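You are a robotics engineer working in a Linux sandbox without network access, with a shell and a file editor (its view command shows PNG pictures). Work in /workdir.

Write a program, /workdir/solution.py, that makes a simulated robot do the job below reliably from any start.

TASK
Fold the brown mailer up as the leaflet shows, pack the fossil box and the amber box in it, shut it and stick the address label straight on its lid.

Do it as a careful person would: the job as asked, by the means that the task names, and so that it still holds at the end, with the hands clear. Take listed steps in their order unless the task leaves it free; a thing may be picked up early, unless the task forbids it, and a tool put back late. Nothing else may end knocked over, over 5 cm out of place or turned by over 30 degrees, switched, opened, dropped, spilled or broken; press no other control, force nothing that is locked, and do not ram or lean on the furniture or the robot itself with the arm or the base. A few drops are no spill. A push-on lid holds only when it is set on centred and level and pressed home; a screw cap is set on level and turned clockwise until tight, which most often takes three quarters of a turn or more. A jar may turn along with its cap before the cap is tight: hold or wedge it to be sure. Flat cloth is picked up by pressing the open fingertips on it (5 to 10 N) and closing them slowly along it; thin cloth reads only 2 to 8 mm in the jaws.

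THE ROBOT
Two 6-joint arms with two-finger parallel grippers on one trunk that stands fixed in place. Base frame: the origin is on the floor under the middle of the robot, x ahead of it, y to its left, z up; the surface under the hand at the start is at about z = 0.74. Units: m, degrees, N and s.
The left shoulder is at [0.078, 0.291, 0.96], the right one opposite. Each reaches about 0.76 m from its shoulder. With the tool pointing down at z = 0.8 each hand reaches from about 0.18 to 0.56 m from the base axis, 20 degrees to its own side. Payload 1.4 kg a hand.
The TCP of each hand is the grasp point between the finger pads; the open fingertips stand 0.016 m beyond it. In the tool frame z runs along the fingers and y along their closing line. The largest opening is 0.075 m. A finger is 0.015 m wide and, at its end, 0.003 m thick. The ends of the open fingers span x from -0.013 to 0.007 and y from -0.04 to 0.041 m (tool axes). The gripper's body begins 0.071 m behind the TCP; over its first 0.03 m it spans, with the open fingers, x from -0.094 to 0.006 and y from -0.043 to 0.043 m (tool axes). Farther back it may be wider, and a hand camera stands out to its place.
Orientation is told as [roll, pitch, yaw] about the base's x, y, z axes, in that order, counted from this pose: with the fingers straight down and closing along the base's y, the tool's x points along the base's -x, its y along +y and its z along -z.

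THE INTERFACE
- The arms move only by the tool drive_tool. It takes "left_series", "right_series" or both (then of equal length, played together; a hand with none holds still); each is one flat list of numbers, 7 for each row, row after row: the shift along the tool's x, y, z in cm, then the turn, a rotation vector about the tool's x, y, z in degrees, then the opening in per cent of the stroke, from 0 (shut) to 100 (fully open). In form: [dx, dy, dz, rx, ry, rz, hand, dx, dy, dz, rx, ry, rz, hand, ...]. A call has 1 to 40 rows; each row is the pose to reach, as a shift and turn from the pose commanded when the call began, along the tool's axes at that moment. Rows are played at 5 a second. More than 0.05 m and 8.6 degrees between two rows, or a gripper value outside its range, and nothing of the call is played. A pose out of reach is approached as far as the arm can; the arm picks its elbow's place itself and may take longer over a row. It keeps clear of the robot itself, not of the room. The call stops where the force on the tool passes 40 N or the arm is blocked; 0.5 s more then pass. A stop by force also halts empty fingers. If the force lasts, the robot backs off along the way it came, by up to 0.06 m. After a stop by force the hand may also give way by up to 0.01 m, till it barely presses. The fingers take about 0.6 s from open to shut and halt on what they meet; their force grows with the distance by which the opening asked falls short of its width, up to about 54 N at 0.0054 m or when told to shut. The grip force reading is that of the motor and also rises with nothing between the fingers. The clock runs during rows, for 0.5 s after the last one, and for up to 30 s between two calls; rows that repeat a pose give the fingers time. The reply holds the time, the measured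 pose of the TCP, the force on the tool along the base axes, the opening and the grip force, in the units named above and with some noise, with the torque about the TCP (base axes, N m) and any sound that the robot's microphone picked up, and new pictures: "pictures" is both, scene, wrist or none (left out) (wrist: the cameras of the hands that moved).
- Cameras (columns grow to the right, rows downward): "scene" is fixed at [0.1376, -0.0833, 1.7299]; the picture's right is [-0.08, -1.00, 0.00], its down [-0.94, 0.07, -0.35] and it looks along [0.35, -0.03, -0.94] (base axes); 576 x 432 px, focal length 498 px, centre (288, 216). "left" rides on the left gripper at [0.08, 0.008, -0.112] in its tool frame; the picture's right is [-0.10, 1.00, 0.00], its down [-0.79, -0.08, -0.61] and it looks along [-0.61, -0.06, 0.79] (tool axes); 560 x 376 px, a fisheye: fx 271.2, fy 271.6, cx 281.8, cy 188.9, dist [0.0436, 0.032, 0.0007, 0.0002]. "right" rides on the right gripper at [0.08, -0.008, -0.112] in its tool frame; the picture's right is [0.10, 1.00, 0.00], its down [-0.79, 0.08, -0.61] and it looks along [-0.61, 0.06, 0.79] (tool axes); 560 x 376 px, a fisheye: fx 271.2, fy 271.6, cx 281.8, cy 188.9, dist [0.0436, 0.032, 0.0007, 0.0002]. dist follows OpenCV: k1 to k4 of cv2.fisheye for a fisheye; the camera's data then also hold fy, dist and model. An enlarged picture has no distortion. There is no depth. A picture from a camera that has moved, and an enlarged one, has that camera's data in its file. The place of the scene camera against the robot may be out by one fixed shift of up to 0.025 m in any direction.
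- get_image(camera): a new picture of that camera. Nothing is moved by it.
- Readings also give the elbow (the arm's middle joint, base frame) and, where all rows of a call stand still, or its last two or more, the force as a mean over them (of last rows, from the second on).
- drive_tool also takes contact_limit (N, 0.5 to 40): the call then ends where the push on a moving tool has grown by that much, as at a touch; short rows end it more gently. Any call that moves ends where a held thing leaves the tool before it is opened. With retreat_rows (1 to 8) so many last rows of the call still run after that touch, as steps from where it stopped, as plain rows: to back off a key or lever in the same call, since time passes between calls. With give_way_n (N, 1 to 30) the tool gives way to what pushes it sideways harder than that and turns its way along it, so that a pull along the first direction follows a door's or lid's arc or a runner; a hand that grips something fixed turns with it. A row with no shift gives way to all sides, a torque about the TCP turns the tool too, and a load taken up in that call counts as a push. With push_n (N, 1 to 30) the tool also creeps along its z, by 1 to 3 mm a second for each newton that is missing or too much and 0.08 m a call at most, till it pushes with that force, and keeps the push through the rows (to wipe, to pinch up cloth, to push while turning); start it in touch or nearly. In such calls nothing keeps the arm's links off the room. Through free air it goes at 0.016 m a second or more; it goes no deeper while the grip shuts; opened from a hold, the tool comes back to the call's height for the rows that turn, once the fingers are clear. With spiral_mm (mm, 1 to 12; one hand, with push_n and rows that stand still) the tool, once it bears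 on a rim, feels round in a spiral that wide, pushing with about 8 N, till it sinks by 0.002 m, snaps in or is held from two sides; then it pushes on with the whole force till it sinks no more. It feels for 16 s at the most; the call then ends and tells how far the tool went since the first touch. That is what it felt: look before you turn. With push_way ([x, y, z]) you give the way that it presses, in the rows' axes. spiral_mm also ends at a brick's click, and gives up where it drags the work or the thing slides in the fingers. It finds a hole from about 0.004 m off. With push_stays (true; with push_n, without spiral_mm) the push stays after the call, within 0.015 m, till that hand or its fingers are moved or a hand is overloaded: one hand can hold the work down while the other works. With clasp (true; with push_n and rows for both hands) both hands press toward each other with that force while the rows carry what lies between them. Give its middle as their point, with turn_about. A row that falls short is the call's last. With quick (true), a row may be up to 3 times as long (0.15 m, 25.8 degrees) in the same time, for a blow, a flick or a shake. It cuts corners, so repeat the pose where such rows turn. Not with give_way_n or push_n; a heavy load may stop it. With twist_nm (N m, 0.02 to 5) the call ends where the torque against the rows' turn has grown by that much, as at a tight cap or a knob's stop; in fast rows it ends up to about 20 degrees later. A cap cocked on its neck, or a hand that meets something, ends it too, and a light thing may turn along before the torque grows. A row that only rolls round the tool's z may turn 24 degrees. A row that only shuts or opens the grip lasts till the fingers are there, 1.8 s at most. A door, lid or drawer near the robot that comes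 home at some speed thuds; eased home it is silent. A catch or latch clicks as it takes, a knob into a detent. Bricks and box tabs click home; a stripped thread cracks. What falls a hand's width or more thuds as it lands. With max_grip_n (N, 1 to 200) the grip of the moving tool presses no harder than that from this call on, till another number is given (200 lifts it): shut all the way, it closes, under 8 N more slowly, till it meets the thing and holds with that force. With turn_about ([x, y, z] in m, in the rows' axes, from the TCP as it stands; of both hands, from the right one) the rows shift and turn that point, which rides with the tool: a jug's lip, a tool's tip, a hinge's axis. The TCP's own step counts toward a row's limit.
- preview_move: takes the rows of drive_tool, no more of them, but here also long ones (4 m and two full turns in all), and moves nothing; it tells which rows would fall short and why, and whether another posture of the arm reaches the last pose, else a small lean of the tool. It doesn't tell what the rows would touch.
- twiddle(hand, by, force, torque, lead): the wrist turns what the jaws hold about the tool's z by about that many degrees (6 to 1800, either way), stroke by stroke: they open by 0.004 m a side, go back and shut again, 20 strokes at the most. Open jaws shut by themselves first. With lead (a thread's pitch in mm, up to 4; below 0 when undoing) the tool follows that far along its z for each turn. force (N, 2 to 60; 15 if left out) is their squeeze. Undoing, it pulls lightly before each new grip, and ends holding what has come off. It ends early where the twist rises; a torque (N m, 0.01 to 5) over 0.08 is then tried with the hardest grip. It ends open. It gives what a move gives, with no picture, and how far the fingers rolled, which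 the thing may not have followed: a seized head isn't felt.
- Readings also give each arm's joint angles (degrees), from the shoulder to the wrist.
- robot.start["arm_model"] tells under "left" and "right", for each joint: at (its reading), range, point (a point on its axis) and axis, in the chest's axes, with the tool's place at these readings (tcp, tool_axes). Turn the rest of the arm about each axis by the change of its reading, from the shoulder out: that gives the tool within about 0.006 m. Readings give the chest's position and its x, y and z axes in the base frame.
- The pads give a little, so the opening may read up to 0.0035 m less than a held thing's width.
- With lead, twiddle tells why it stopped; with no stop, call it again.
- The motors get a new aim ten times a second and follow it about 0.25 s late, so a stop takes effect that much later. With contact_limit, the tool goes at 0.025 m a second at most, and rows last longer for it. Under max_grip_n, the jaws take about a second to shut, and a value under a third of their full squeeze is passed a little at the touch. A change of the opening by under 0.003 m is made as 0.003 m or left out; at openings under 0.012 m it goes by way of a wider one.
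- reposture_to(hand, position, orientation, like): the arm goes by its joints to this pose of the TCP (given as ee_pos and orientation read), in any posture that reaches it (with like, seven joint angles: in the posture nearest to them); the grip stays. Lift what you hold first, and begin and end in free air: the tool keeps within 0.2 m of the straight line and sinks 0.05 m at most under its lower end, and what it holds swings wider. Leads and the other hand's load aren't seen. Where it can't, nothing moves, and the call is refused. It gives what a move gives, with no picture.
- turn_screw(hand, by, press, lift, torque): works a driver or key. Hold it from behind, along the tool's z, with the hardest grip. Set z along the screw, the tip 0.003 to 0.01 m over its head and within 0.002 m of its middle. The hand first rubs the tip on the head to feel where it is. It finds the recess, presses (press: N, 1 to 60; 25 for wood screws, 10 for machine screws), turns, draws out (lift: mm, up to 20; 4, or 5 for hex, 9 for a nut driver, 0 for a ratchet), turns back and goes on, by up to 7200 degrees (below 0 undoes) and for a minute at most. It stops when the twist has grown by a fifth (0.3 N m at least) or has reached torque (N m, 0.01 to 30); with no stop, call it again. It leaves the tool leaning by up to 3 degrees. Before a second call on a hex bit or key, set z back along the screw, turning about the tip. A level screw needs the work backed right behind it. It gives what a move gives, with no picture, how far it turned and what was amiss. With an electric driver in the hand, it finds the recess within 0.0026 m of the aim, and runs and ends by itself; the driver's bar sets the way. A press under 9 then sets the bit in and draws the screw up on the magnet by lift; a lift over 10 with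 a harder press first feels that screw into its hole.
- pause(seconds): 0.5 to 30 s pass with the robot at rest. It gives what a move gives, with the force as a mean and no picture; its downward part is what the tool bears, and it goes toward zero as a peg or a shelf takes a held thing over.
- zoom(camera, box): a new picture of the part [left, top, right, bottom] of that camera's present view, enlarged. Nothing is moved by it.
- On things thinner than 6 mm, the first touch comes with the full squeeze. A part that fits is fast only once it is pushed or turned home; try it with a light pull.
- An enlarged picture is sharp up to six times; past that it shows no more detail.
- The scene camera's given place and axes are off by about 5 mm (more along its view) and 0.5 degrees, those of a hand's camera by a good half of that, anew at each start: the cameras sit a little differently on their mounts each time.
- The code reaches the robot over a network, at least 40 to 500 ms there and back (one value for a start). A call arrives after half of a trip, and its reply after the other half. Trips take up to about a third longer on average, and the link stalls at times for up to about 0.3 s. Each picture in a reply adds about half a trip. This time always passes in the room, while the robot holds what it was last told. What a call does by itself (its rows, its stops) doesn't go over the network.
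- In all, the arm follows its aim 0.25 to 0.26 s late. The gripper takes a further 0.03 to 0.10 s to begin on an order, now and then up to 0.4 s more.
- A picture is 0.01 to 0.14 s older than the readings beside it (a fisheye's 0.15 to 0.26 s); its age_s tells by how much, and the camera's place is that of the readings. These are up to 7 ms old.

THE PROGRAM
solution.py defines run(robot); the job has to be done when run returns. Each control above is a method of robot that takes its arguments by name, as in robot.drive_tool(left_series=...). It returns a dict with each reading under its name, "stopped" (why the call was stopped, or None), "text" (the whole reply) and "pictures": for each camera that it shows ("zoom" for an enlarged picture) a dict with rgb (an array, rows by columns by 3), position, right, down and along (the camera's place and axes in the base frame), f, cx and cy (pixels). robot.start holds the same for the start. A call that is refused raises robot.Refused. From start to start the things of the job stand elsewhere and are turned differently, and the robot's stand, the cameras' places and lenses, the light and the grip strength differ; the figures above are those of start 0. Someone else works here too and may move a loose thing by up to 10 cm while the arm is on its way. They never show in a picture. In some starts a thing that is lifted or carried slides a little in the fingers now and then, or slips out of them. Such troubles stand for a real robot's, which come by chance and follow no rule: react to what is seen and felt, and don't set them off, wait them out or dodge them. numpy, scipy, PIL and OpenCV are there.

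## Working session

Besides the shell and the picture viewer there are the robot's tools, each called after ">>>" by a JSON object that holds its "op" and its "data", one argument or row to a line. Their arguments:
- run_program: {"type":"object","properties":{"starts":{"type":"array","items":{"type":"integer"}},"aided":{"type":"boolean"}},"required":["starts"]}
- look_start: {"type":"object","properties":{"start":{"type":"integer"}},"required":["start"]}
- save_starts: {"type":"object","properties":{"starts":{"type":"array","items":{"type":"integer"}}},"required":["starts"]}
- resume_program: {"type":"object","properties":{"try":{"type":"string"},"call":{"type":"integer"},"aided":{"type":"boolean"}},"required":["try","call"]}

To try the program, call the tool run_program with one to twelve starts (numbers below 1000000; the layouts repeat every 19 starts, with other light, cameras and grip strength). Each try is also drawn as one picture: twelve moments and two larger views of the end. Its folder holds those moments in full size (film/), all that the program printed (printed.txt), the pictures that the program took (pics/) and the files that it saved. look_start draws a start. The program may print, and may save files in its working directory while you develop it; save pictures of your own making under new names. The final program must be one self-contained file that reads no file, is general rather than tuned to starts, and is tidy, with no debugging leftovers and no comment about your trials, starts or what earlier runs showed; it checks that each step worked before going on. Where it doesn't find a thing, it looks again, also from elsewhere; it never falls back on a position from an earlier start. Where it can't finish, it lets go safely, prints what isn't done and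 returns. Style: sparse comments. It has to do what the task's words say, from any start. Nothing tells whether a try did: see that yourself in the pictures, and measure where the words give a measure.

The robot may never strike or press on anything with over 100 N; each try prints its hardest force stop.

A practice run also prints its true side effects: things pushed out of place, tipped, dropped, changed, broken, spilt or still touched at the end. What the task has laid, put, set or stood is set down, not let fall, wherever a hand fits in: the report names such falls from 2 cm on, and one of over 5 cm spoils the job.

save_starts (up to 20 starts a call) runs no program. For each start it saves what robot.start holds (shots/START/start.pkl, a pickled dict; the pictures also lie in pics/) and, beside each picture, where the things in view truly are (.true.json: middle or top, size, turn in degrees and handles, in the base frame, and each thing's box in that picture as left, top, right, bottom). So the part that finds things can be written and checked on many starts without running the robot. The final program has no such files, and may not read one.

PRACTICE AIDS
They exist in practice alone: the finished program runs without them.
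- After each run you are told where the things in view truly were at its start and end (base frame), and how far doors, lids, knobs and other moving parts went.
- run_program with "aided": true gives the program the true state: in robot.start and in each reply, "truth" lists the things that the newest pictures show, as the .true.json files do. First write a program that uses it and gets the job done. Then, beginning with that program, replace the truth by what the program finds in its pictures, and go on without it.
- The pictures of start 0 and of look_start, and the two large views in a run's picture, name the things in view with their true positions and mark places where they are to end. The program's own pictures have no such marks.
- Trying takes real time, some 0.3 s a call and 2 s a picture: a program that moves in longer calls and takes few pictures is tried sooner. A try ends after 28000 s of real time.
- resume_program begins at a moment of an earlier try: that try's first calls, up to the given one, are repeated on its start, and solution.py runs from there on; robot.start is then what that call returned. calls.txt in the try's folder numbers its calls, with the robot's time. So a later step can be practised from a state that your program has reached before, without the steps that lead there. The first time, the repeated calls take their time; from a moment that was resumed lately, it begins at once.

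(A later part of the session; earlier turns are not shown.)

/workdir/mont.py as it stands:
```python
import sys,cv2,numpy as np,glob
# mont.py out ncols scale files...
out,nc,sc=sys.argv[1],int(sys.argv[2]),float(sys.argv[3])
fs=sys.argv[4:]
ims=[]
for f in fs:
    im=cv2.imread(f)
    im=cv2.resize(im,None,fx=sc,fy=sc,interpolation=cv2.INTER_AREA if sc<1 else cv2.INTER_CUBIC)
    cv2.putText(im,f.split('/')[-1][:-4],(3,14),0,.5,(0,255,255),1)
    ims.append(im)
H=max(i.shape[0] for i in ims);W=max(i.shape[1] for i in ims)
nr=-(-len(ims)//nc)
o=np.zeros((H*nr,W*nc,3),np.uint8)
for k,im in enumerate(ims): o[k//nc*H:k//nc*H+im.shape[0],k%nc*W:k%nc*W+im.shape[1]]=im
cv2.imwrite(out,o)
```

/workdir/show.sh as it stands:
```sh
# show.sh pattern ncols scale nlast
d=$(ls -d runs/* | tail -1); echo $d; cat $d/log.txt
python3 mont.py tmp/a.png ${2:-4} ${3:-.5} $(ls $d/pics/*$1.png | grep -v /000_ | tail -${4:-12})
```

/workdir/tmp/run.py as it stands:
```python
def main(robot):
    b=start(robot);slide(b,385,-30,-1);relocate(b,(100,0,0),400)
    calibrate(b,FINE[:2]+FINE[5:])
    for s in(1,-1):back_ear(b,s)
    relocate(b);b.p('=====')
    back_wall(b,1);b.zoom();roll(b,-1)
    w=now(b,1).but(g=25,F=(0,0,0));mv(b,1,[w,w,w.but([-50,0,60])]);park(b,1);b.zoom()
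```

```bash
cd /workdir && bash show.sh zoom 3 .65 5 | sed -n '/=====/,$p' | sed 's/rot \[[^]]*\]//; s/right/R/g; s/left/L/g; s/ wall//g'
```

```text
=====
 l t 132.5 want [90.  82.4 32.4] err [-1.8  1.  -3.3]  F [-0.  0.  1.] w 1.9
 l t 133.9 want [77.2 82.4 42.8] err [-3.1  2.  -3.4]  F [-4.2 -0.  -0.3] w 1.9
   t 133.9 [0.379, -0.023, 0.741] -86.0 0 {'L back ear': 89.6, 'back': 19.2, 'R back ear': 99.2}
 l t 135.6 want [61.7 82.4 48.3] err [-0.2  3.2 -4.2]  F [-5.2  0.1 -0.2] w 1.9
   t 135.6 [0.378, -0.023, 0.741] -85.0 0 {'L back ear': 89.0, 'back': 34.5, 'R back ear': 99.2}
 l t 137.6 want [37.2 82.4 45.8] err [ 8.9  9.5 -1.5]  F [-7.9 -0.7 -0.1] w 2.7
   t 137.6 [0.372, -0.02, 0.741] -81.0 0 {'L back ear': 88.6, 'back': 36.4, 'R back ear': 99.1}
 l t 139.3 want [23.  82.4 37.4] err [18.6  9.5  7. ]  F [-8.5 -1.2 -1.8] w 2.7
   t 139.3 [0.371, -0.02, 0.741] -80.0 0 {'L back ear': 88.8, 'R back ear': 99.1, 'back': 39.3}
 l t 140.9 want [12.6 82.4 24.6] err [26.6  8.3 19.3]  F [-6.8 -2.  -7.1] w 2.6
   t 140.9 [0.371, -0.02, 0.741] -80.0 0 {'L back ear': 89.5, 'R back ear': 99.1, 'back': 42.2}
 l t 142.9 want [23.  82.4 37.4] err [17.5  7.8  7.2]  F [ -6.2  -1.  -12.1] w 2.1
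   t 142.9 [0.371, -0.02, 0.741] -80.0 0 {'L back ear': 88.2, 'R back ear': 99.1, 'back': 39.1}
   t 146.6 [0.369, -0.019, 0.742] -81.0 0 {'L back ear': 88.5, 'back': 38.9, 'R back ear': 99.1}
 r t 156.4 want [  -5.  -207.2   -2. ] err [-1.1  5.6  1.9]  F [ 0.3  3.9 -2. ] w 30.1
 r t 157.6 want [  -6.1 -201.6    2.9] err [-2.8  1.1 -0.1]  F [0.3 4.7 0.4] w 30.2
 r t 160.2 want [  -8.9 -178.5   71.1] err [ 1.9 17.   1.3]  F [-0.2  0.2 -0. ] w 29.8
   t 162.5 [0.363, -0.019, 0.742] -83.0 0 {'L back ear': 89.3, 'back': 38.1}
 r t 169.8 want [  -8.9 -106.5  104.3] err [2.6 4.2 3.5]  F [-0.2  0.1  0.1] w 0.0
   t 169.8 [0.363, -0.019, 0.742] -83.0 0 {'L back ear': 89.3, 'back': 38.0, 'R back ear': 99.1}
 r t 171.8 want [ -5.  -85.8 107.3] err [0.8 7.1 2.7]  F [-0.2  0.   0.4] w 0.0
   t 171.8 [0.362, -0.019, 0.742] -83.0 0 {'L back ear': 89.4, 'back': 38.0, 'R back ear': 99.1}
 r t 173.9 want [ -5.  -63.8 102.3] err [-10.2  18.5  -0.5]  F [-0.3 -1.   1. ] w 33.0
   t 173.9 [0.362, -0.019, 0.742] -83.0 0 {'L back ear': 89.4, 'back': 38.0, 'R back ear': 99.1}
 r t 175.9 want [ -5.  -47.1  87.5] err [-20.2   0.7 -15.9]  F [-0.5 -1.2  2.2] w 49.9
   t 175.9 [0.362, -0.019, 0.742] -83.0 0 {'L back ear': 89.5, 'R back ear': 99.1, 'back': 38.0}
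 r t 177.9 want [ -5.  -39.5  62.8] err [-29.5 -18.4 -26. ]  F [-0.2 -1.5  3. ] w 56.0
   t 177.9 [0.362, -0.019, 0.742] -83.0 0 {'L back ear': 89.5, 'back': 38.0, 'R back ear': 99.1}
 r t 180.6 want [ -5.  -51.4  32.9] err [-9.7 16.3 -1.7]  F [-0.3 -0.9  0.9] w 37.0
   t 180.6 [0.362, -0.019, 0.742] -84.0 0 {'L back ear': 89.5, 'R back ear': 99.1, 'back': 37.9}
 r t 182.6 want [ -5.  -69.6  21.8] err [ 4.  26.2  7.6]  F [-1.  -0.8  1.6] w 18.2
   t 182.6 [0.362, -0.019, 0.742] -84.0 0 {'L back ear': 89.5, 'R back ear': 99.1, 'back': 37.9}
   t 182.6 [0.362, -0.019, 0.742] -84.0 0 {'L back ear': 89.5, 'R back ear': 99.1, 'back': 37.9}
 r t 184.8 want [ -5.  -82.   20.3] err [ 8.3 28.1  9.5]  F [-1.1 -0.5  1.7] w 0.0
   t 184.8 [0.362, -0.019, 0.742] -84.0 0 {'L back ear': 89.5, 'R back ear': 99.1, 'back': 37.9}
   t 192.0 [0.362, -0.019, 0.742] -84.0 0 {'L back ear': 89.5, 'back': 37.9}
   t 199.5 [0.356, -0.018, 0.742] -84.0 0 {'L back ear': 89.5, 'R back ear': 99.0}
```

View /workdir/tmp/a.png

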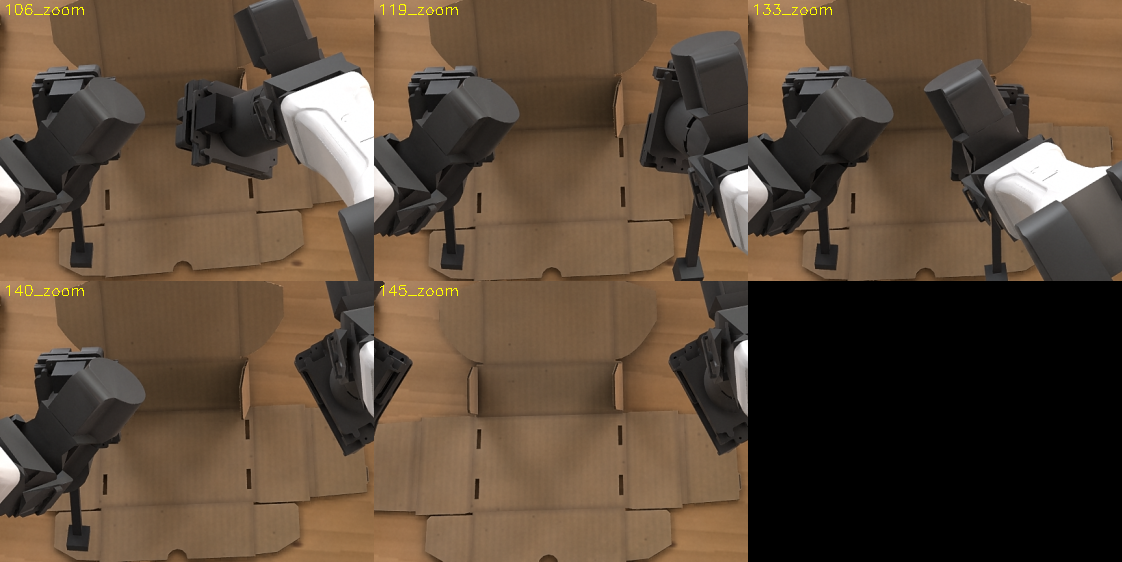

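```bash
cd /workdir; ls; cat mk.sh show.sh; wc -l vis.py core.py exp.py tmp/run.py
```

```text
core.py
exp.py
kin.py
last.sh
lib0.py
lib1.py
lib2.py
lib3.py
mk.sh
mont.py
pics
runs
shots
show.sh
solution.py
start0
tmp
vis.py
cat vis.py core.py exp.py tmp/run.py > solution.py
# show.sh pattern ncols scale nlast
d=$(ls -d runs/* | tail -1); echo $d; cat $d/log.txt
python3 mont.py tmp/a.png ${2:-4} ${3:-.5} $(ls $d/pics/*$1.png | grep -v /000_ | tail -${4:-12})
  152 vis.py
  160 core.py
  112 exp.py
    7 tmp/run.py
  431 total
```

```bash
cd /workdir; cat vis.py
```

```text
import numpy as np, cv2
from scipy.spatial.transform import Rotation as Rot
rad=np.radians
def Rv(v): return Rot.from_rotvec(v).as_matrix()
def rv(R): return Rot.from_matrix(R).as_rotvec()
def Rz(a): return Rv([0,0,rad(a)])
def unit(v): return v/np.linalg.norm(v,axis=-1,keepdims=True)
def frame(R=np.eye(3),p=(0,0,0)):
    T=np.eye(4);T[:3,:3]=R;T[:3,3]=p;return T
def app(T,P): return np.asarray(P,float)@T[:3,:3].T+T[:3,3]
inv=np.linalg.inv
CARD=2.8
def _panels():
    def sym(h): return h+[(x,-y) for x,y in h[::-1]]
    notch=[(-112.6+10*np.sin(a),10*np.cos(a)) for a in rad([0,30,60,85])]
    ear=[(56,82.4),(56.4,128.4),(60,132.2),(94.8,132.2),(108.5,107),(110.2,82.4)]
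    wing=[(115.5,74.7),(116.5,82),(120,90),(126,98),(135,106.5),(146,114.5),(158.8,122.2),(192.4,122.2),(208.5,74.7)]
    P={'base':(None,0,0,sym([(-54,85.6),(54,85.6)])),
       'front':('base',0,-54,sym([(-54,82.4),(-112.6,82.4)]+notch)),
       'back':('base',0,54,sym([(54,82.4),(112.9,82.4)])),
       'lid':('back',0,112.9,sym([(112.9,74.7),(216,74.7)])),
       'tuck':('lid',0,216,sym([(216,69.3),(250,69.3),(258,66.5),(265,60),(268.4,50)]))}
    for s,k in((1,'L'),(-1,'R')):
        m=lambda pts,sx=1:[(sx*x,s*y) for x,y in pts]
        tab=lambda c:[(c+9.5,207.2),(c+8,209.8),(c-8,209.8),(c-9.5,207.2)]
        P['earF'+k]=('front',1,s*82.4,m(ear,-1));P['earB'+k]=('back',1,s*82.4,m(ear))
        P['wing'+k]=('lid',1,s*74.7,m(wing))
        P['outer'+k]=('base',1,s*85.6,m([(-54,85.6),(-55,90),(-55,144.7),(55,144.7),(55,90),(54,85.6)]))
        P['top'+k]=('outer'+k,1,s*144.7,m([(-51,144.7),(51,144.7),(51,151.5),(-51,151.5)]))
        P['inner'+k]=('top'+k,1,s*151.5,m([(-51,151.5),(51,151.5),(48,207.2)]+tab(28)+tab(-28)+[(-48,207.2)]))
    return P
PANELS=_panels(); NAMES=list(PANELS)
SLOTS=[[(x+a*11.1,y+b*2.15) for a,b in((-1,-1),(1,-1),(1,1),(-1,1))] for x in(-28.2,28.2) for y in(-78.7,78.7)]
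MAP=np.full((1700,1800),-1,np.int16)
def _cell(P): return (np.asarray(P)[...,:2]+[130,225])*4
for i,n in enumerate(NAMES): cv2.fillPoly(MAP,[np.round((_cell(PANELS[n][3])[:,::-1]-.5)*16).astype('i4')],i,shift=4)
for sl in SLOTS: cv2.fillPoly(MAP,[np.round((_cell(sl)[:,::-1]-.5)*16).astype('i4')],-1,shift=4)
def panel_at(P):
    c=np.clip(np.nan_to_num(_cell(P)),0,[1699,1799]).astype(int); return MAP[c[...,0],c[...,1]]
def fold(ang):
    T={}
    for n,(par,ax,at,_) in PANELS.items():
        if par is None: T[n]=np.eye(4);continue
        a=rad(ang.get(n,0))*np.sign(at); c,s=np.cos(a),np.sin(a)
        R=np.eye(3);R[ax,ax]=R[2,2]=c;R[2,ax]=s;R[ax,2]=-s
        p=np.array([0,0,CARD/2]);p[ax]=at
        T[n]=T[par]@frame(R,p-R@p)
    return T
def _edges(step=5):
    E=[]
    for i,poly in [(i,PANELS[n][3]) for i,n in enumerate(NAMES)]+[(0,s) for s in SLOTS]:
        poly=np.array(poly,float)
        for a,b in zip(poly,np.roll(poly,-1,0)):
            L=np.linalg.norm(b-a);k=int(round(L/step))
            for t in(np.arange(k)+.5)/max(k,1):
                p=a+(b-a)*t;d=(b-a)/L;n=np.array([d[1],-d[0]])
                if panel_at(p+n*.8)==i:n=-n
                E.append([i,*p,*n,panel_at(p+n*.8),panel_at(p+n*3.2)])
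    return np.array(E)
EDGES=_edges()
def cast(T,eye,dirs,skip=None):
    best=np.full(dirs.shape[:-1],np.inf);who=np.full(best.shape,-1)
    for i,n in enumerate(NAMES):
        Ti=inv(T[n]);o=app(Ti,eye);d=dirs@Ti[:3,:3].T
        t=(CARD/2-o[2])/np.where(abs(d[...,2])<1e-9,1e-9,d[...,2])
        ok=(t>0)&(t<best)&(panel_at(o+t[...,None]*d)==i)
        if skip is not None: ok&=skip!=i
        best=np.where(ok,t,best);who[ok]=i
    return best,who
class Cam:
    def __init__(s,c):
        U,_,V=np.linalg.svd(np.c_[c['right'],c['down'],c['along']])
        s.T=frame(U@V,np.array(c['position'])*1000);s.rgb=c['rgb']
        s.f=np.array([c['f'],c.get('fy',c['f'])]);s.c=np.array([c['cx'],c['cy']])-.5
        s.k=c.get('dist') if c.get('model')=='fisheye' else None
        L=np.log(cv2.GaussianBlur(s.rgb.astype('f4'),(0,0),.7)+4)
        s.feat=np.dstack([L[...,0]-L[...,2],L.mean(2),L[...,0]-L[...,1]])
    def px(s,P):
        xy=P[...,:2];z=P[...,2:]
        if s.k is None: return s.c+s.f*xy/np.maximum(z,1e-3)
        r=np.linalg.norm(xy,axis=-1,keepdims=True)+1e-9;t=np.arctan2(r,z);u=t*t;k=s.k
        return s.c+s.f*xy/r*t*(1+u*(k[0]+u*(k[1]+u*(k[2]+u*k[3]))))
    def ray(s,uv):
        m=(np.asarray(uv,float)-s.c)/s.f
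        if s.k is None: return unit(np.concatenate([m,np.ones_like(m[...,:1])],-1))
        r=np.linalg.norm(m,axis=-1,keepdims=True)+1e-9;t=r.copy();k=s.k
        for _ in range(8):u=t*t;t=r/(1+u*(k[0]+u*(k[1]+u*(k[2]+u*k[3]))))
        return np.concatenate([m/r*np.sin(t),np.cos(t)],-1)
    def sample(s,uv,img=None):
        uv=np.clip(uv,-1e4,1e4).astype('f4')
        return cv2.remap(s.feat if img is None else img,uv[...,0],uv[...,1],cv2.INTER_LINEAR,borderMode=cv2.BORDER_REPLICATE)
    def inside(s,uv,m=2):
        h,w=s.rgb.shape[:2];return (uv[...,0]>m)&(uv[...,0]<w-1-m)&(uv[...,1]>m)&(uv[...,1]<h-1-m)
def flat_edges(eye):
    E=EDGES[(EDGES[:,5]<0)&(EDGES[:,6]<0)]
    n=np.c_[E[:,3:5],0*E[:,0]];P=np.c_[E[:,1:3],0*E[:,0]]
    P[:,2]=np.where(((eye-P)*n).sum(1)>0,0,CARD)
    return P,n,E
def flat_match(cam,C,w):
    P,n,E=flat_edges(inv(C)[:3,3]);t=np.c_[n[:,1],-n[:,0],n[:,2]]
    Pc=app(C,P);uv=cam.px(Pc);d=unit(cam.px(app(C,P+t*.5))-uv);N=np.c_[d[:,1],-d[:,0]]
    N*=np.sign(((cam.px(app(C,P+n*.5))-uv)*N).sum(1))[:,None]
    ok=cam.inside(uv,4)&(Pc[:,2]>20)&(unit(inv(C)[:3,3]-P)[:,2]>.3)
    P,uv,d,N=P[ok],uv[ok],d[ok],N[ok]
    if len(P)<10: return None
    s=np.arange(-w-3,w+3.1,.5)
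    prof=np.mean([cam.sample(uv[:,None]+N[:,None]*s[:,None]+d[:,None]*a) for a in(-2,-1,0,1,2)],0)
    ch=prof[...,0];card=np.median(ch[:,0])
    g=(ch[:,4:]-ch[:,:-4])[:,4:-4];lo=ch[:,:-12]
    g=g*(abs(lo-card)<.12)
    k=(g*np.exp(-.5*(s[6:-6]/w)**2)).argmax(1);i=np.arange(len(k));kk=np.clip(k,1,g.shape[1]-2)
    a,b,c=g[i,kk-1],g[i,kk],g[i,kk+1];off=s[6:-6][kk]+.5*np.clip(.5*(a-c)/np.minimum(a-2*b+c,-1e-6),-1,1)
    ok=(b>.025)&(k==kk)
    return P[ok],(uv+N*off[:,None])[ok],N[ok],len(P)
def twist(x): return frame(Rv(x[3:]/200),x[:3])
def fit_cam(cam,C,ws=(25,18,12,8,5,3,2,2),prior=.02):
    for w in ws:
        m=flat_match(cam,C,w)
        if m is None or len(m[0])<12: return None
        P,uv,N,n=m
        for it in range(4):
            Pc=app(C,P);res=lambda x:((cam.px(app(twist(x),Pc))-uv)*N).sum(1)
            r=res(np.zeros(6));J=np.array([(res(e*.01)-r)/.01 for e in np.eye(6)]).T
            W=1/(1+(r/max(.4,w/5))**2)**2
            H=J.T@(J*W[:,None]);C=twist(-np.linalg.solve(H+np.eye(6)*prior*w,J.T@(W*r)))@C
    return C,(abs(r)<.8).sum(),n,H,(P,uv,N,r)
def draw(cam,C,ang={},sc=2):
    im=cv2.resize(cam.rgb[:,:,::-1],None,fx=sc,fy=sc,interpolation=cv2.INTER_CUBIC)
    T=fold(ang);eye=inv(C)[:3,3]
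    for i,n in enumerate(NAMES):
        E=EDGES[EDGES[:,0]==i];z=CARD if app(inv(T[n]),eye)[2]>CARD/2 else 0
        P=app(T[n],np.c_[E[:,1:3],E[:,0]*0+z]);t,_=cast(T,eye,P-eye,np.full(len(P),i))
        for u in cam.px(app(C,P[t>1-3/np.linalg.norm(P-eye,axis=1)])):
            if abs(u).max()<5000: cv2.circle(im,tuple(np.round((u+.5)*sc-.5).astype(int)),1,(255,255,0),-1)
    return im
def densify(P,step):
    P=np.asarray(P,float);d=np.r_[0,np.cumsum(np.linalg.norm(np.diff(P,axis=0),axis=1))]
    return np.array([np.interp(np.arange(0,d[-1],step),d,c) for c in P.T]).T
FINGER_OUTLINE=densify([(-22.5,0,-1),(-17.2,0,5.6),(-13.6,0,9.8),(-9,0,14.4),(-6,0,16.2),(2.5,0,16.4),(4,1.2,16),(4,2.1,15.5),(4,5.7,-4)],1)
def camera_place(cam,mount,width):
    rows,rhs=[],[]
    for side in(-1,1):
        at=lambda P:cam.px(app(inv(mount),(np.array(P)+[0,width/2,0])*[1,side,1]))
        uv=at(FINGER_OUTLINE);t=unit(np.gradient(uv,axis=0));n=np.c_[t[:,1],-t[:,0]]*side;shift=np.zeros(2)
        for reach,step in((50,2),(3,.25)):
            g=np.arange(-reach,reach+.1,step);S=shift+np.stack(np.meshgrid(g,g),-1).reshape(-1,1,2)
            d=cam.sample(uv+S+n*step/2+n)[...,0]-cam.sample(uv+S-n*step/2-n)[...,0]
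            score=np.tanh(d/.3).mean(1);shift=S[score.argmax(),0]
        d=mount[:3,:3]@cam.ray(at([4,1.2,16])+shift);A=np.eye(3)-np.outer(d,d)
        rows.append(A);rhs.append(A@[4,side*(width/2+1.2),16])
    A,y=np.vstack(rows),np.concatenate(rhs);o=np.linalg.lstsq(A,y,rcond=None)[0]
    return o,np.abs(A@o-y).max(),score.max()
```

```bash
cd /workdir; cat core.py
```

```text
import pickle
np.set_printoptions(precision=1,suppress=True,linewidth=200)
norm=np.linalg.norm
UP=np.array([0,0,1.])
R0=np.diag([-1.,1,-1])
def Rx(a): return Rv([rad(a),0,0])
def Ry(a): return Rv([0,rad(a),0])
def ori(yaw,pitch=0,roll=0): return Rz(yaw)@Rx(roll)@Ry(-pitch)@R0
JI=[0,1,3,4,5,6]
STIFF=np.array([80,80,80,10,10,10.])
FLEX=rad([.06,.05,.07,.5,.3,.2]);PLAY=rad([-.19,-.05,-.05,0,-.1,-.1]);QMID=np.array([0,.7,1.5,.7,1.57,0])
class Kin:
    def __init__(s,m):
        chest=np.array([0,0,960.])
        s.at=rad(m['at'])[JI]; s.lim=rad(m['range'])[JI]
        s.pt=np.array(m['point'])[JI]*1000+chest; s.ax=unit(np.array(m['axis'])[JI])
        U,_,V=np.linalg.svd(np.array(m['tool_axes']).T); s.T=frame(U@V,np.array(m['tcp'])*1000+chest)
    def fk(s,q):
        R=np.eye(3);t=np.zeros(3);P=[];A=[]
        for pt,ax,Ri in zip(s.pt,s.ax,Rv(s.ax*(q-s.at)[:,None])):
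            P.append(R@pt+t);A.append(R@ax);t=t+R@(pt-Ri@pt);R=R@Ri
        return frame(R,t)@s.T,np.array(P),np.array(A)
    def ik(s,T,q):
        q=q.copy()
        for it in range(60):
            T0,P,A=s.fk(q);J=np.vstack([np.cross(A,T0[:3,3]-P).T,A.T*200])
            e=np.r_[T[:3,3]-T0[:3,3],rv(T[:3,:3]@T0[:3,:3].T)*200]
            if np.abs(e).max()<.01:break
            d=np.linalg.solve(J.T@J+10*np.eye(6),J.T@e); q+=d*min(1,.4/np.abs(d).max());q[2]=max(q[2],.3)
        return q,norm(e)<.5 and np.minimum(q-s.lim[:,0],s.lim[:,1]-q).min()>.02 and q[2]>rad(32)
    def loads(s,q,p,F):
        T,P,A=s.fk(q);g=np.zeros(6)
        for m,c,k in((1.2,(P[1]+P[2])/2,2),(1,(P[2]+P[3])/2,3),(.45,P[3]*.3+P[4]*.7,4),(.4,P[5],5),(.7,app(T,[-40,0,-90]),6)):
            g[:k]-=np.cross(A[:k],c-P[:k])[:,2]*m*.0098
        return g,np.cross(A,p-P)@F/1000
def tipoff(g,side): return np.array([-2,side*g/2,16.])
class P:
    def __init__(s,p,R,g=0,side=0,F=(0,0,0)): s.p=np.array(p,float);s.R=R;s.g=g;s.side=side;s.F=np.array(F,float)
    def T(s): return frame(s.R,s.p-s.R@tipoff(s.g,s.side))
    def moved(s,M): return P(app(M,s.p),M[:3,:3]@s.R,s.g,s.side,M[:3,:3]@s.F)
    def on(s,side): return P(app(s.T(),tipoff(s.g,side)),s.R,s.g,side,s.F)
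    def to(s,o,t): return P(s.p+(o.p-s.p)*t,s.R@Rv(rv(s.R.T@o.R)*t),s.g+(o.g-s.g)*t,o.side,s.F+(o.F-s.F)*t)
    def but(s,d=0,**k): return P(**{**vars(s),'p':s.p+d,**k})
ARM_SIGMA=np.r_[rad([1.8]*6),rad([.8]*6),FLEX*.7,rad([.2,.15,.15,.25,.2,.2]),[.7]*3,[1.]*3]
class Arm:
    def __init__(s,h,r,x):
        s.h=h;s.K=Kin(r['arm_model'][h]);s.x=x;s.dir=np.zeros(6);s.goal=P([0,0,0],R0);s.read(r)
        s.cmd=s.Tr;s.tau=np.zeros(6);s.qt=s.q;s.q_look=s.q;s.here();s.lag=np.tile(rad([.28,.85,.65,.55,.45,.45]),(2,1))
        s.mount=inv(s.Tr)@Cam(r['pictures'][h]).T;s.mount[:3,3]=[80,8 if h=='left' else -8,-112]
    def read(s,r):
        h=s.h;s.Tr=frame(Rot.from_euler('xyz',r[h+'_orientation'],degrees=True).as_matrix()@R0,np.array(r[h+'_ee_pos'])*1000)
        s.w=r[h+'_gripper_width']*1000;s.q=s.K.ik(s.Tr,rad(r[h+'_joint angles'])[JI])[0];s.F=np.array(r[h+'_force'])
    def slip(s,q):
        g,t=s.K.loads(q,s.goal.p,s.goal.F);B=np.hstack([np.diag(v) for v in(np.ones(6),q-QMID,g-t,np.ones(6))])
        return B@s.x[:24]+FLEX*(g-t)+PLAY*s.dir,B,t
    def pose(s): return s.K.fk(s.q+s.slip(s.q)[0])
    def here(s):
        T=s.pose()[0];w=s.goal;g=w.g if w.p.any() else min(s.w,75);s.qt=s.q+s.slip(s.q)[0]
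        s.goal=P(app(T,tipoff(g,w.side)),T[:3,:3],g,w.side,w.F)
    def force(s):
        T,Pt,A=s.pose();p=app(T,tipoff(s.goal.g,s.goal.side));J=np.cross(A,p-Pt)
        return s.goal.F+np.linalg.solve(J.T@(J/STIFF[:,None])/1000,s.goal.p-p)
    def camera(s):
        T,Pt,A=s.pose();tip=frame(p=[0,0,16]);C=T@tip@twist(s.x[24:])@inv(tip)@s.mount;R=T[:3,:3]
        return C,np.c_[screws(A,Pt,C)@s.slip(s.q)[1],shifts(R.T,C),screws(R.T,app(T,[0,0,16]),C)/200]
    def aim(s,w):
        q,ok=s.K.ik(w.T(),s.qt);s.goal=w;t=s.slip(q)[2]
        s.dir=np.clip(s.dir+(q-s.qt+.15*(t-s.tau)/STIFF)/rad(.1),-1,1);s.qt=q;s.tau=t
        d,_,t=s.slip(q-s.slip(q)[0]);s.qd=q-d
        return s.K.fk(s.qd+s.dir*np.where(s.dir>0,*s.lag)+t/STIFF)[0],ok
def screws(A,Pt,C): return np.vstack([(np.cross(A,C[:3,3]-Pt)@C[:3,:3]).T,(A@C[:3,:3]).T*200])
def shifts(A,C): return np.vstack([(A@C[:3,:3]).T,np.zeros((3,len(A)))])
def fit_prior(cam,C0,S,ws):
    x=ws[0];W0=inv(S)
    for w in ws[1]:
        m=flat_match(cam,twist(x)@C0,w)
        if m is None or len(m[0])<12: return None
        Pt,uv,N,n=m;Pc=app(C0,Pt);res=lambda x:((cam.px(app(twist(x),Pc))-uv)*N).sum(1)
        for it in range(3):
            r=res(x);J=np.array([(res(x+e*.01)-r)/.01 for e in np.eye(6)]).T
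            sg=max(.4,w/5);W=1/(1+(r/sg)**2)**2/(3*sg)**2
            H=J.T@(J*W[:,None]);x=x-np.linalg.solve(H+W0,J.T@(W*r)+W0@x)
    return (abs(r)<.8).sum()-x@W0@x/2,x,H,n
class B:
    def __init__(s,robot):
        s.r=robot; s.last=robot.start; s.log=open('log.txt','w')
        s.x=np.zeros(69);s.P=np.diag(np.r_[1,1,rad(.5),[12]*3,[1.7]*3,ARM_SIGMA,ARM_SIGMA]**2)
        s.A={h:Arm(h,s.last,s.x[k:k+30]) for h,k in(('left',9),('right',39))}
        s.sc=Cam(s.last['pictures']['scene']); s.T={}; s.truth(s.last); s.locate()
    def locate(s): m=s.T['brown mailer']; s.x[:3]=m['centre'][0]*1000,m['centre'][1]*1000,rad(m['yaw']+90)
    @property
    def M(s): return frame(Rv(UP*s.x[2]),[*s.x[:2],740])
    def p(s,*a): print(*a,file=s.log,flush=True)
    def truth(s,r):
        t=r.get('truth',[]); t=t['things'] if isinstance(t,dict) else t
        s.now={x['name']:x for x in t}; s.T.update(s.now)
    def angles(s):
        m=s.now.get('brown mailer',{})
        s.p('   t',s.last['clock'],m.get('centre'),m.get('yaw'),m.get('tilt'),{k[13:]:x['now'] for k,x in s.now.items() if abs(x.get('now',0))>.5})
    def zoom(s,Pt=(0,0,30),w=200):
        u=s.sc.px(app(inv(s.sc.T)@s.M,Pt)); u=np.clip(u,[w/2,w*3/8],[576-w/2,432-w*3/8])
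        r=s.r.zoom(camera='scene',box=[float(u[0]-w/2),float(u[1]-w*3/8),float(u[0]+w/2),float(u[1]+w*3/8)]); s.truth(r); s.angles(); return r
    def pic(s,c):
        r=s.r.get_image(camera=c); s.truth(r); s.angles(); return r
    def tip(s,h): a=s.A[h]; return app(inv(s.M)@a.pose()[0],tipoff(a.w,a.goal.side))
    def tips(s,h):
        a=s.A[h];c=Cam(s.r.zoom(camera=h,box=[175,70,390,285])['pictures']['zoom'])
        a.mount[:3,3],e,sc=camera_place(c,a.mount,a.w);s.p('mount',h,a.mount[:3,3],round(e,2),sc)
    def look(s,h,quiet=False):
        a=s.A[h];k=9+30*(h=='right');r=s.r.get_image(camera=h);s.truth(r);c=Cam(r['pictures'][h]);old=s.tip(h)
        C,Ja=a.camera();J=np.zeros((6,69));J[:,k:k+30]=-Ja;J[:,:2]=shifts(np.eye(3)[:2],C);J[:,2:3]=screws(UP[None],s.M[:3,3],C)
        S=J@s.P@J.T+np.eye(6)*.1;C0=inv(C)@s.M;e,V=np.linalg.eigh(S);wide=e[-1]>25
        starts=[np.zeros(6)]+[V[:,i]*e[i]**.5*sg for i in(-1,-2,-3) for sg in(-1.3,1.3) if e[i]>25]
        F=[f for f in[fit_prior(c,C0,S,(x,(25,18,12,8,5,3,2,2) if wide else(10,6,4,3,2,2))) for x in starts] if f]
        if not F: s.p('look failed',h);return
        sc,x,H,n=max(F,key=lambda f:f[0]);G=s.P@J.T@inv(S);s.x+=G@x;s.P-=G@(S-inv(H+inv(S)))@G.T;a.here()
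        if not quiet:s.p('look',h,round(sc),n,'moved',s.tip(h)-old,'M',s.x[:2],np.degrees(s.x[2:3]))
    def go(s,step=30,hold=0,left=None,right=None,tag='',free=False,quiet=False,**kw):
        T={h:[w.moved(s.M) for w in(t if isinstance(t,list) else [t])] for h,t in(('left',left),('right',right)) if t is not None}
        rows={h:[] for h in T}; cur={h:s.A[h].goal for h in T};q0={h:s.A[h].qt for h in T};K=len(next(iter(T.values())))
        for k in range(K):
            n=1
            for h in T:
                w=T[h][k];c=cur[h]=cur[h].on(w.side)
                n=max(n,norm(w.p-c.p)/step,np.degrees(norm(rv(c.R.T@w.R)))/5.5,norm(w.F-c.F)/2.5,norm(w.T()[:3,3]-c.T()[:3,3])/32)
            n=int(np.ceil(n));ts=np.r_[1:n,[n-.35,n-.1] if k==K-1 and step>10 else [],n]/n
            for h in T: rows[h]+=[cur[h].to(T[h][k],t) for t in ts]; cur[h]=T[h][k]
        for h in T:
            rows[h]+=rows[h][-1:]*hold;A=s.A[h];k=27+30*(h=='right')
            d=np.exp(-norm(A.K.ik(rows[h][-1].T(),A.qt)[0]-A.qt)/.3)
            s.x[k:k+6]*=d;s.P[k:k+6]*=d;s.P[:,k:k+6]*=d;s.P[k:k+6,k:k+6]+=np.diag(ARM_SIGMA[18:24]**2)*(1-d*d)
        for i in range(0,len(rows[h]),40):
            a={}
            for h in T:
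                A=s.A[h];C=inv(A.cmd);L=a[h+'_series']=[]
                for w in rows[h][i:i+40]:
                    A.cmd,ok=A.aim(w);D=C@A.cmd
                    if not ok:raise RuntimeError(('IK',h,tag,w.moved(inv(s.M)).p,np.degrees(A.qt)))
                    L+=[float(x) for x in(*D[:3,3]/10,*np.degrees(rv(D[:3,:3])),np.clip(w.g/.75,0,100))]
            s.last=s.r.drive_tool(**a,**kw)
            for A in s.A.values():A.read(s.last)
            ex=[l for l in s.last['text'].split('\n') if not l.startswith(('left_','right_','clock','chest','left joints','right joints','truth','stops so far'))]
            if ex: s.p('   TEXT',str(ex)[:300])
            if s.last['stopped'] or 'out of reach' in s.last['text']: raise RuntimeError(str(ex))
        for h in T:
            A=s.A[h];Mi=inv(s.M);w=A.goal.moved(Mi)
            if free:
                for i,sg in enumerate((1,-1)):A.lag[i]+=np.where(A.dir==sg,(A.qd-A.q)*sg*free,0)
            if not quiet:s.p(tag,h[0],'t',s.last['clock'],'want',w.p,'err',s.tip(h)-w.p,'rot',np.degrees(Mi[:3,:3]@rv(A.pose()[0][:3,:3]@A.goal.R.T)),'F',Mi[:3,:3]@A.force(),'w',round(A.w,1))
        if 'pictures' in kw: s.truth(s.last); s.angles()
        return s.last
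    def force(s,h): return s.M[:3,:3].T@s.A[h].force()
    def track(s,h,path,extra=(0,0,0),cap=6,gain=.8,quiet=False,**kw):
        extra=np.array(extra,float)
        for w in path:
            u=w.F/max(norm(w.F),1e-6);extra=extra-u*(u@extra);extra*=min(1,cap/max(norm(extra),1e-6))
            s.go(**{h:w.but(F=w.F+extra)},step=8,quiet=True,**kw)
            extra=extra+gain*(s.force(h)-w.F-extra)
            if not quiet:s.p('   ',w.p,'err',s.tip(h)-w.p,'F',s.force(h))
        return extra
```

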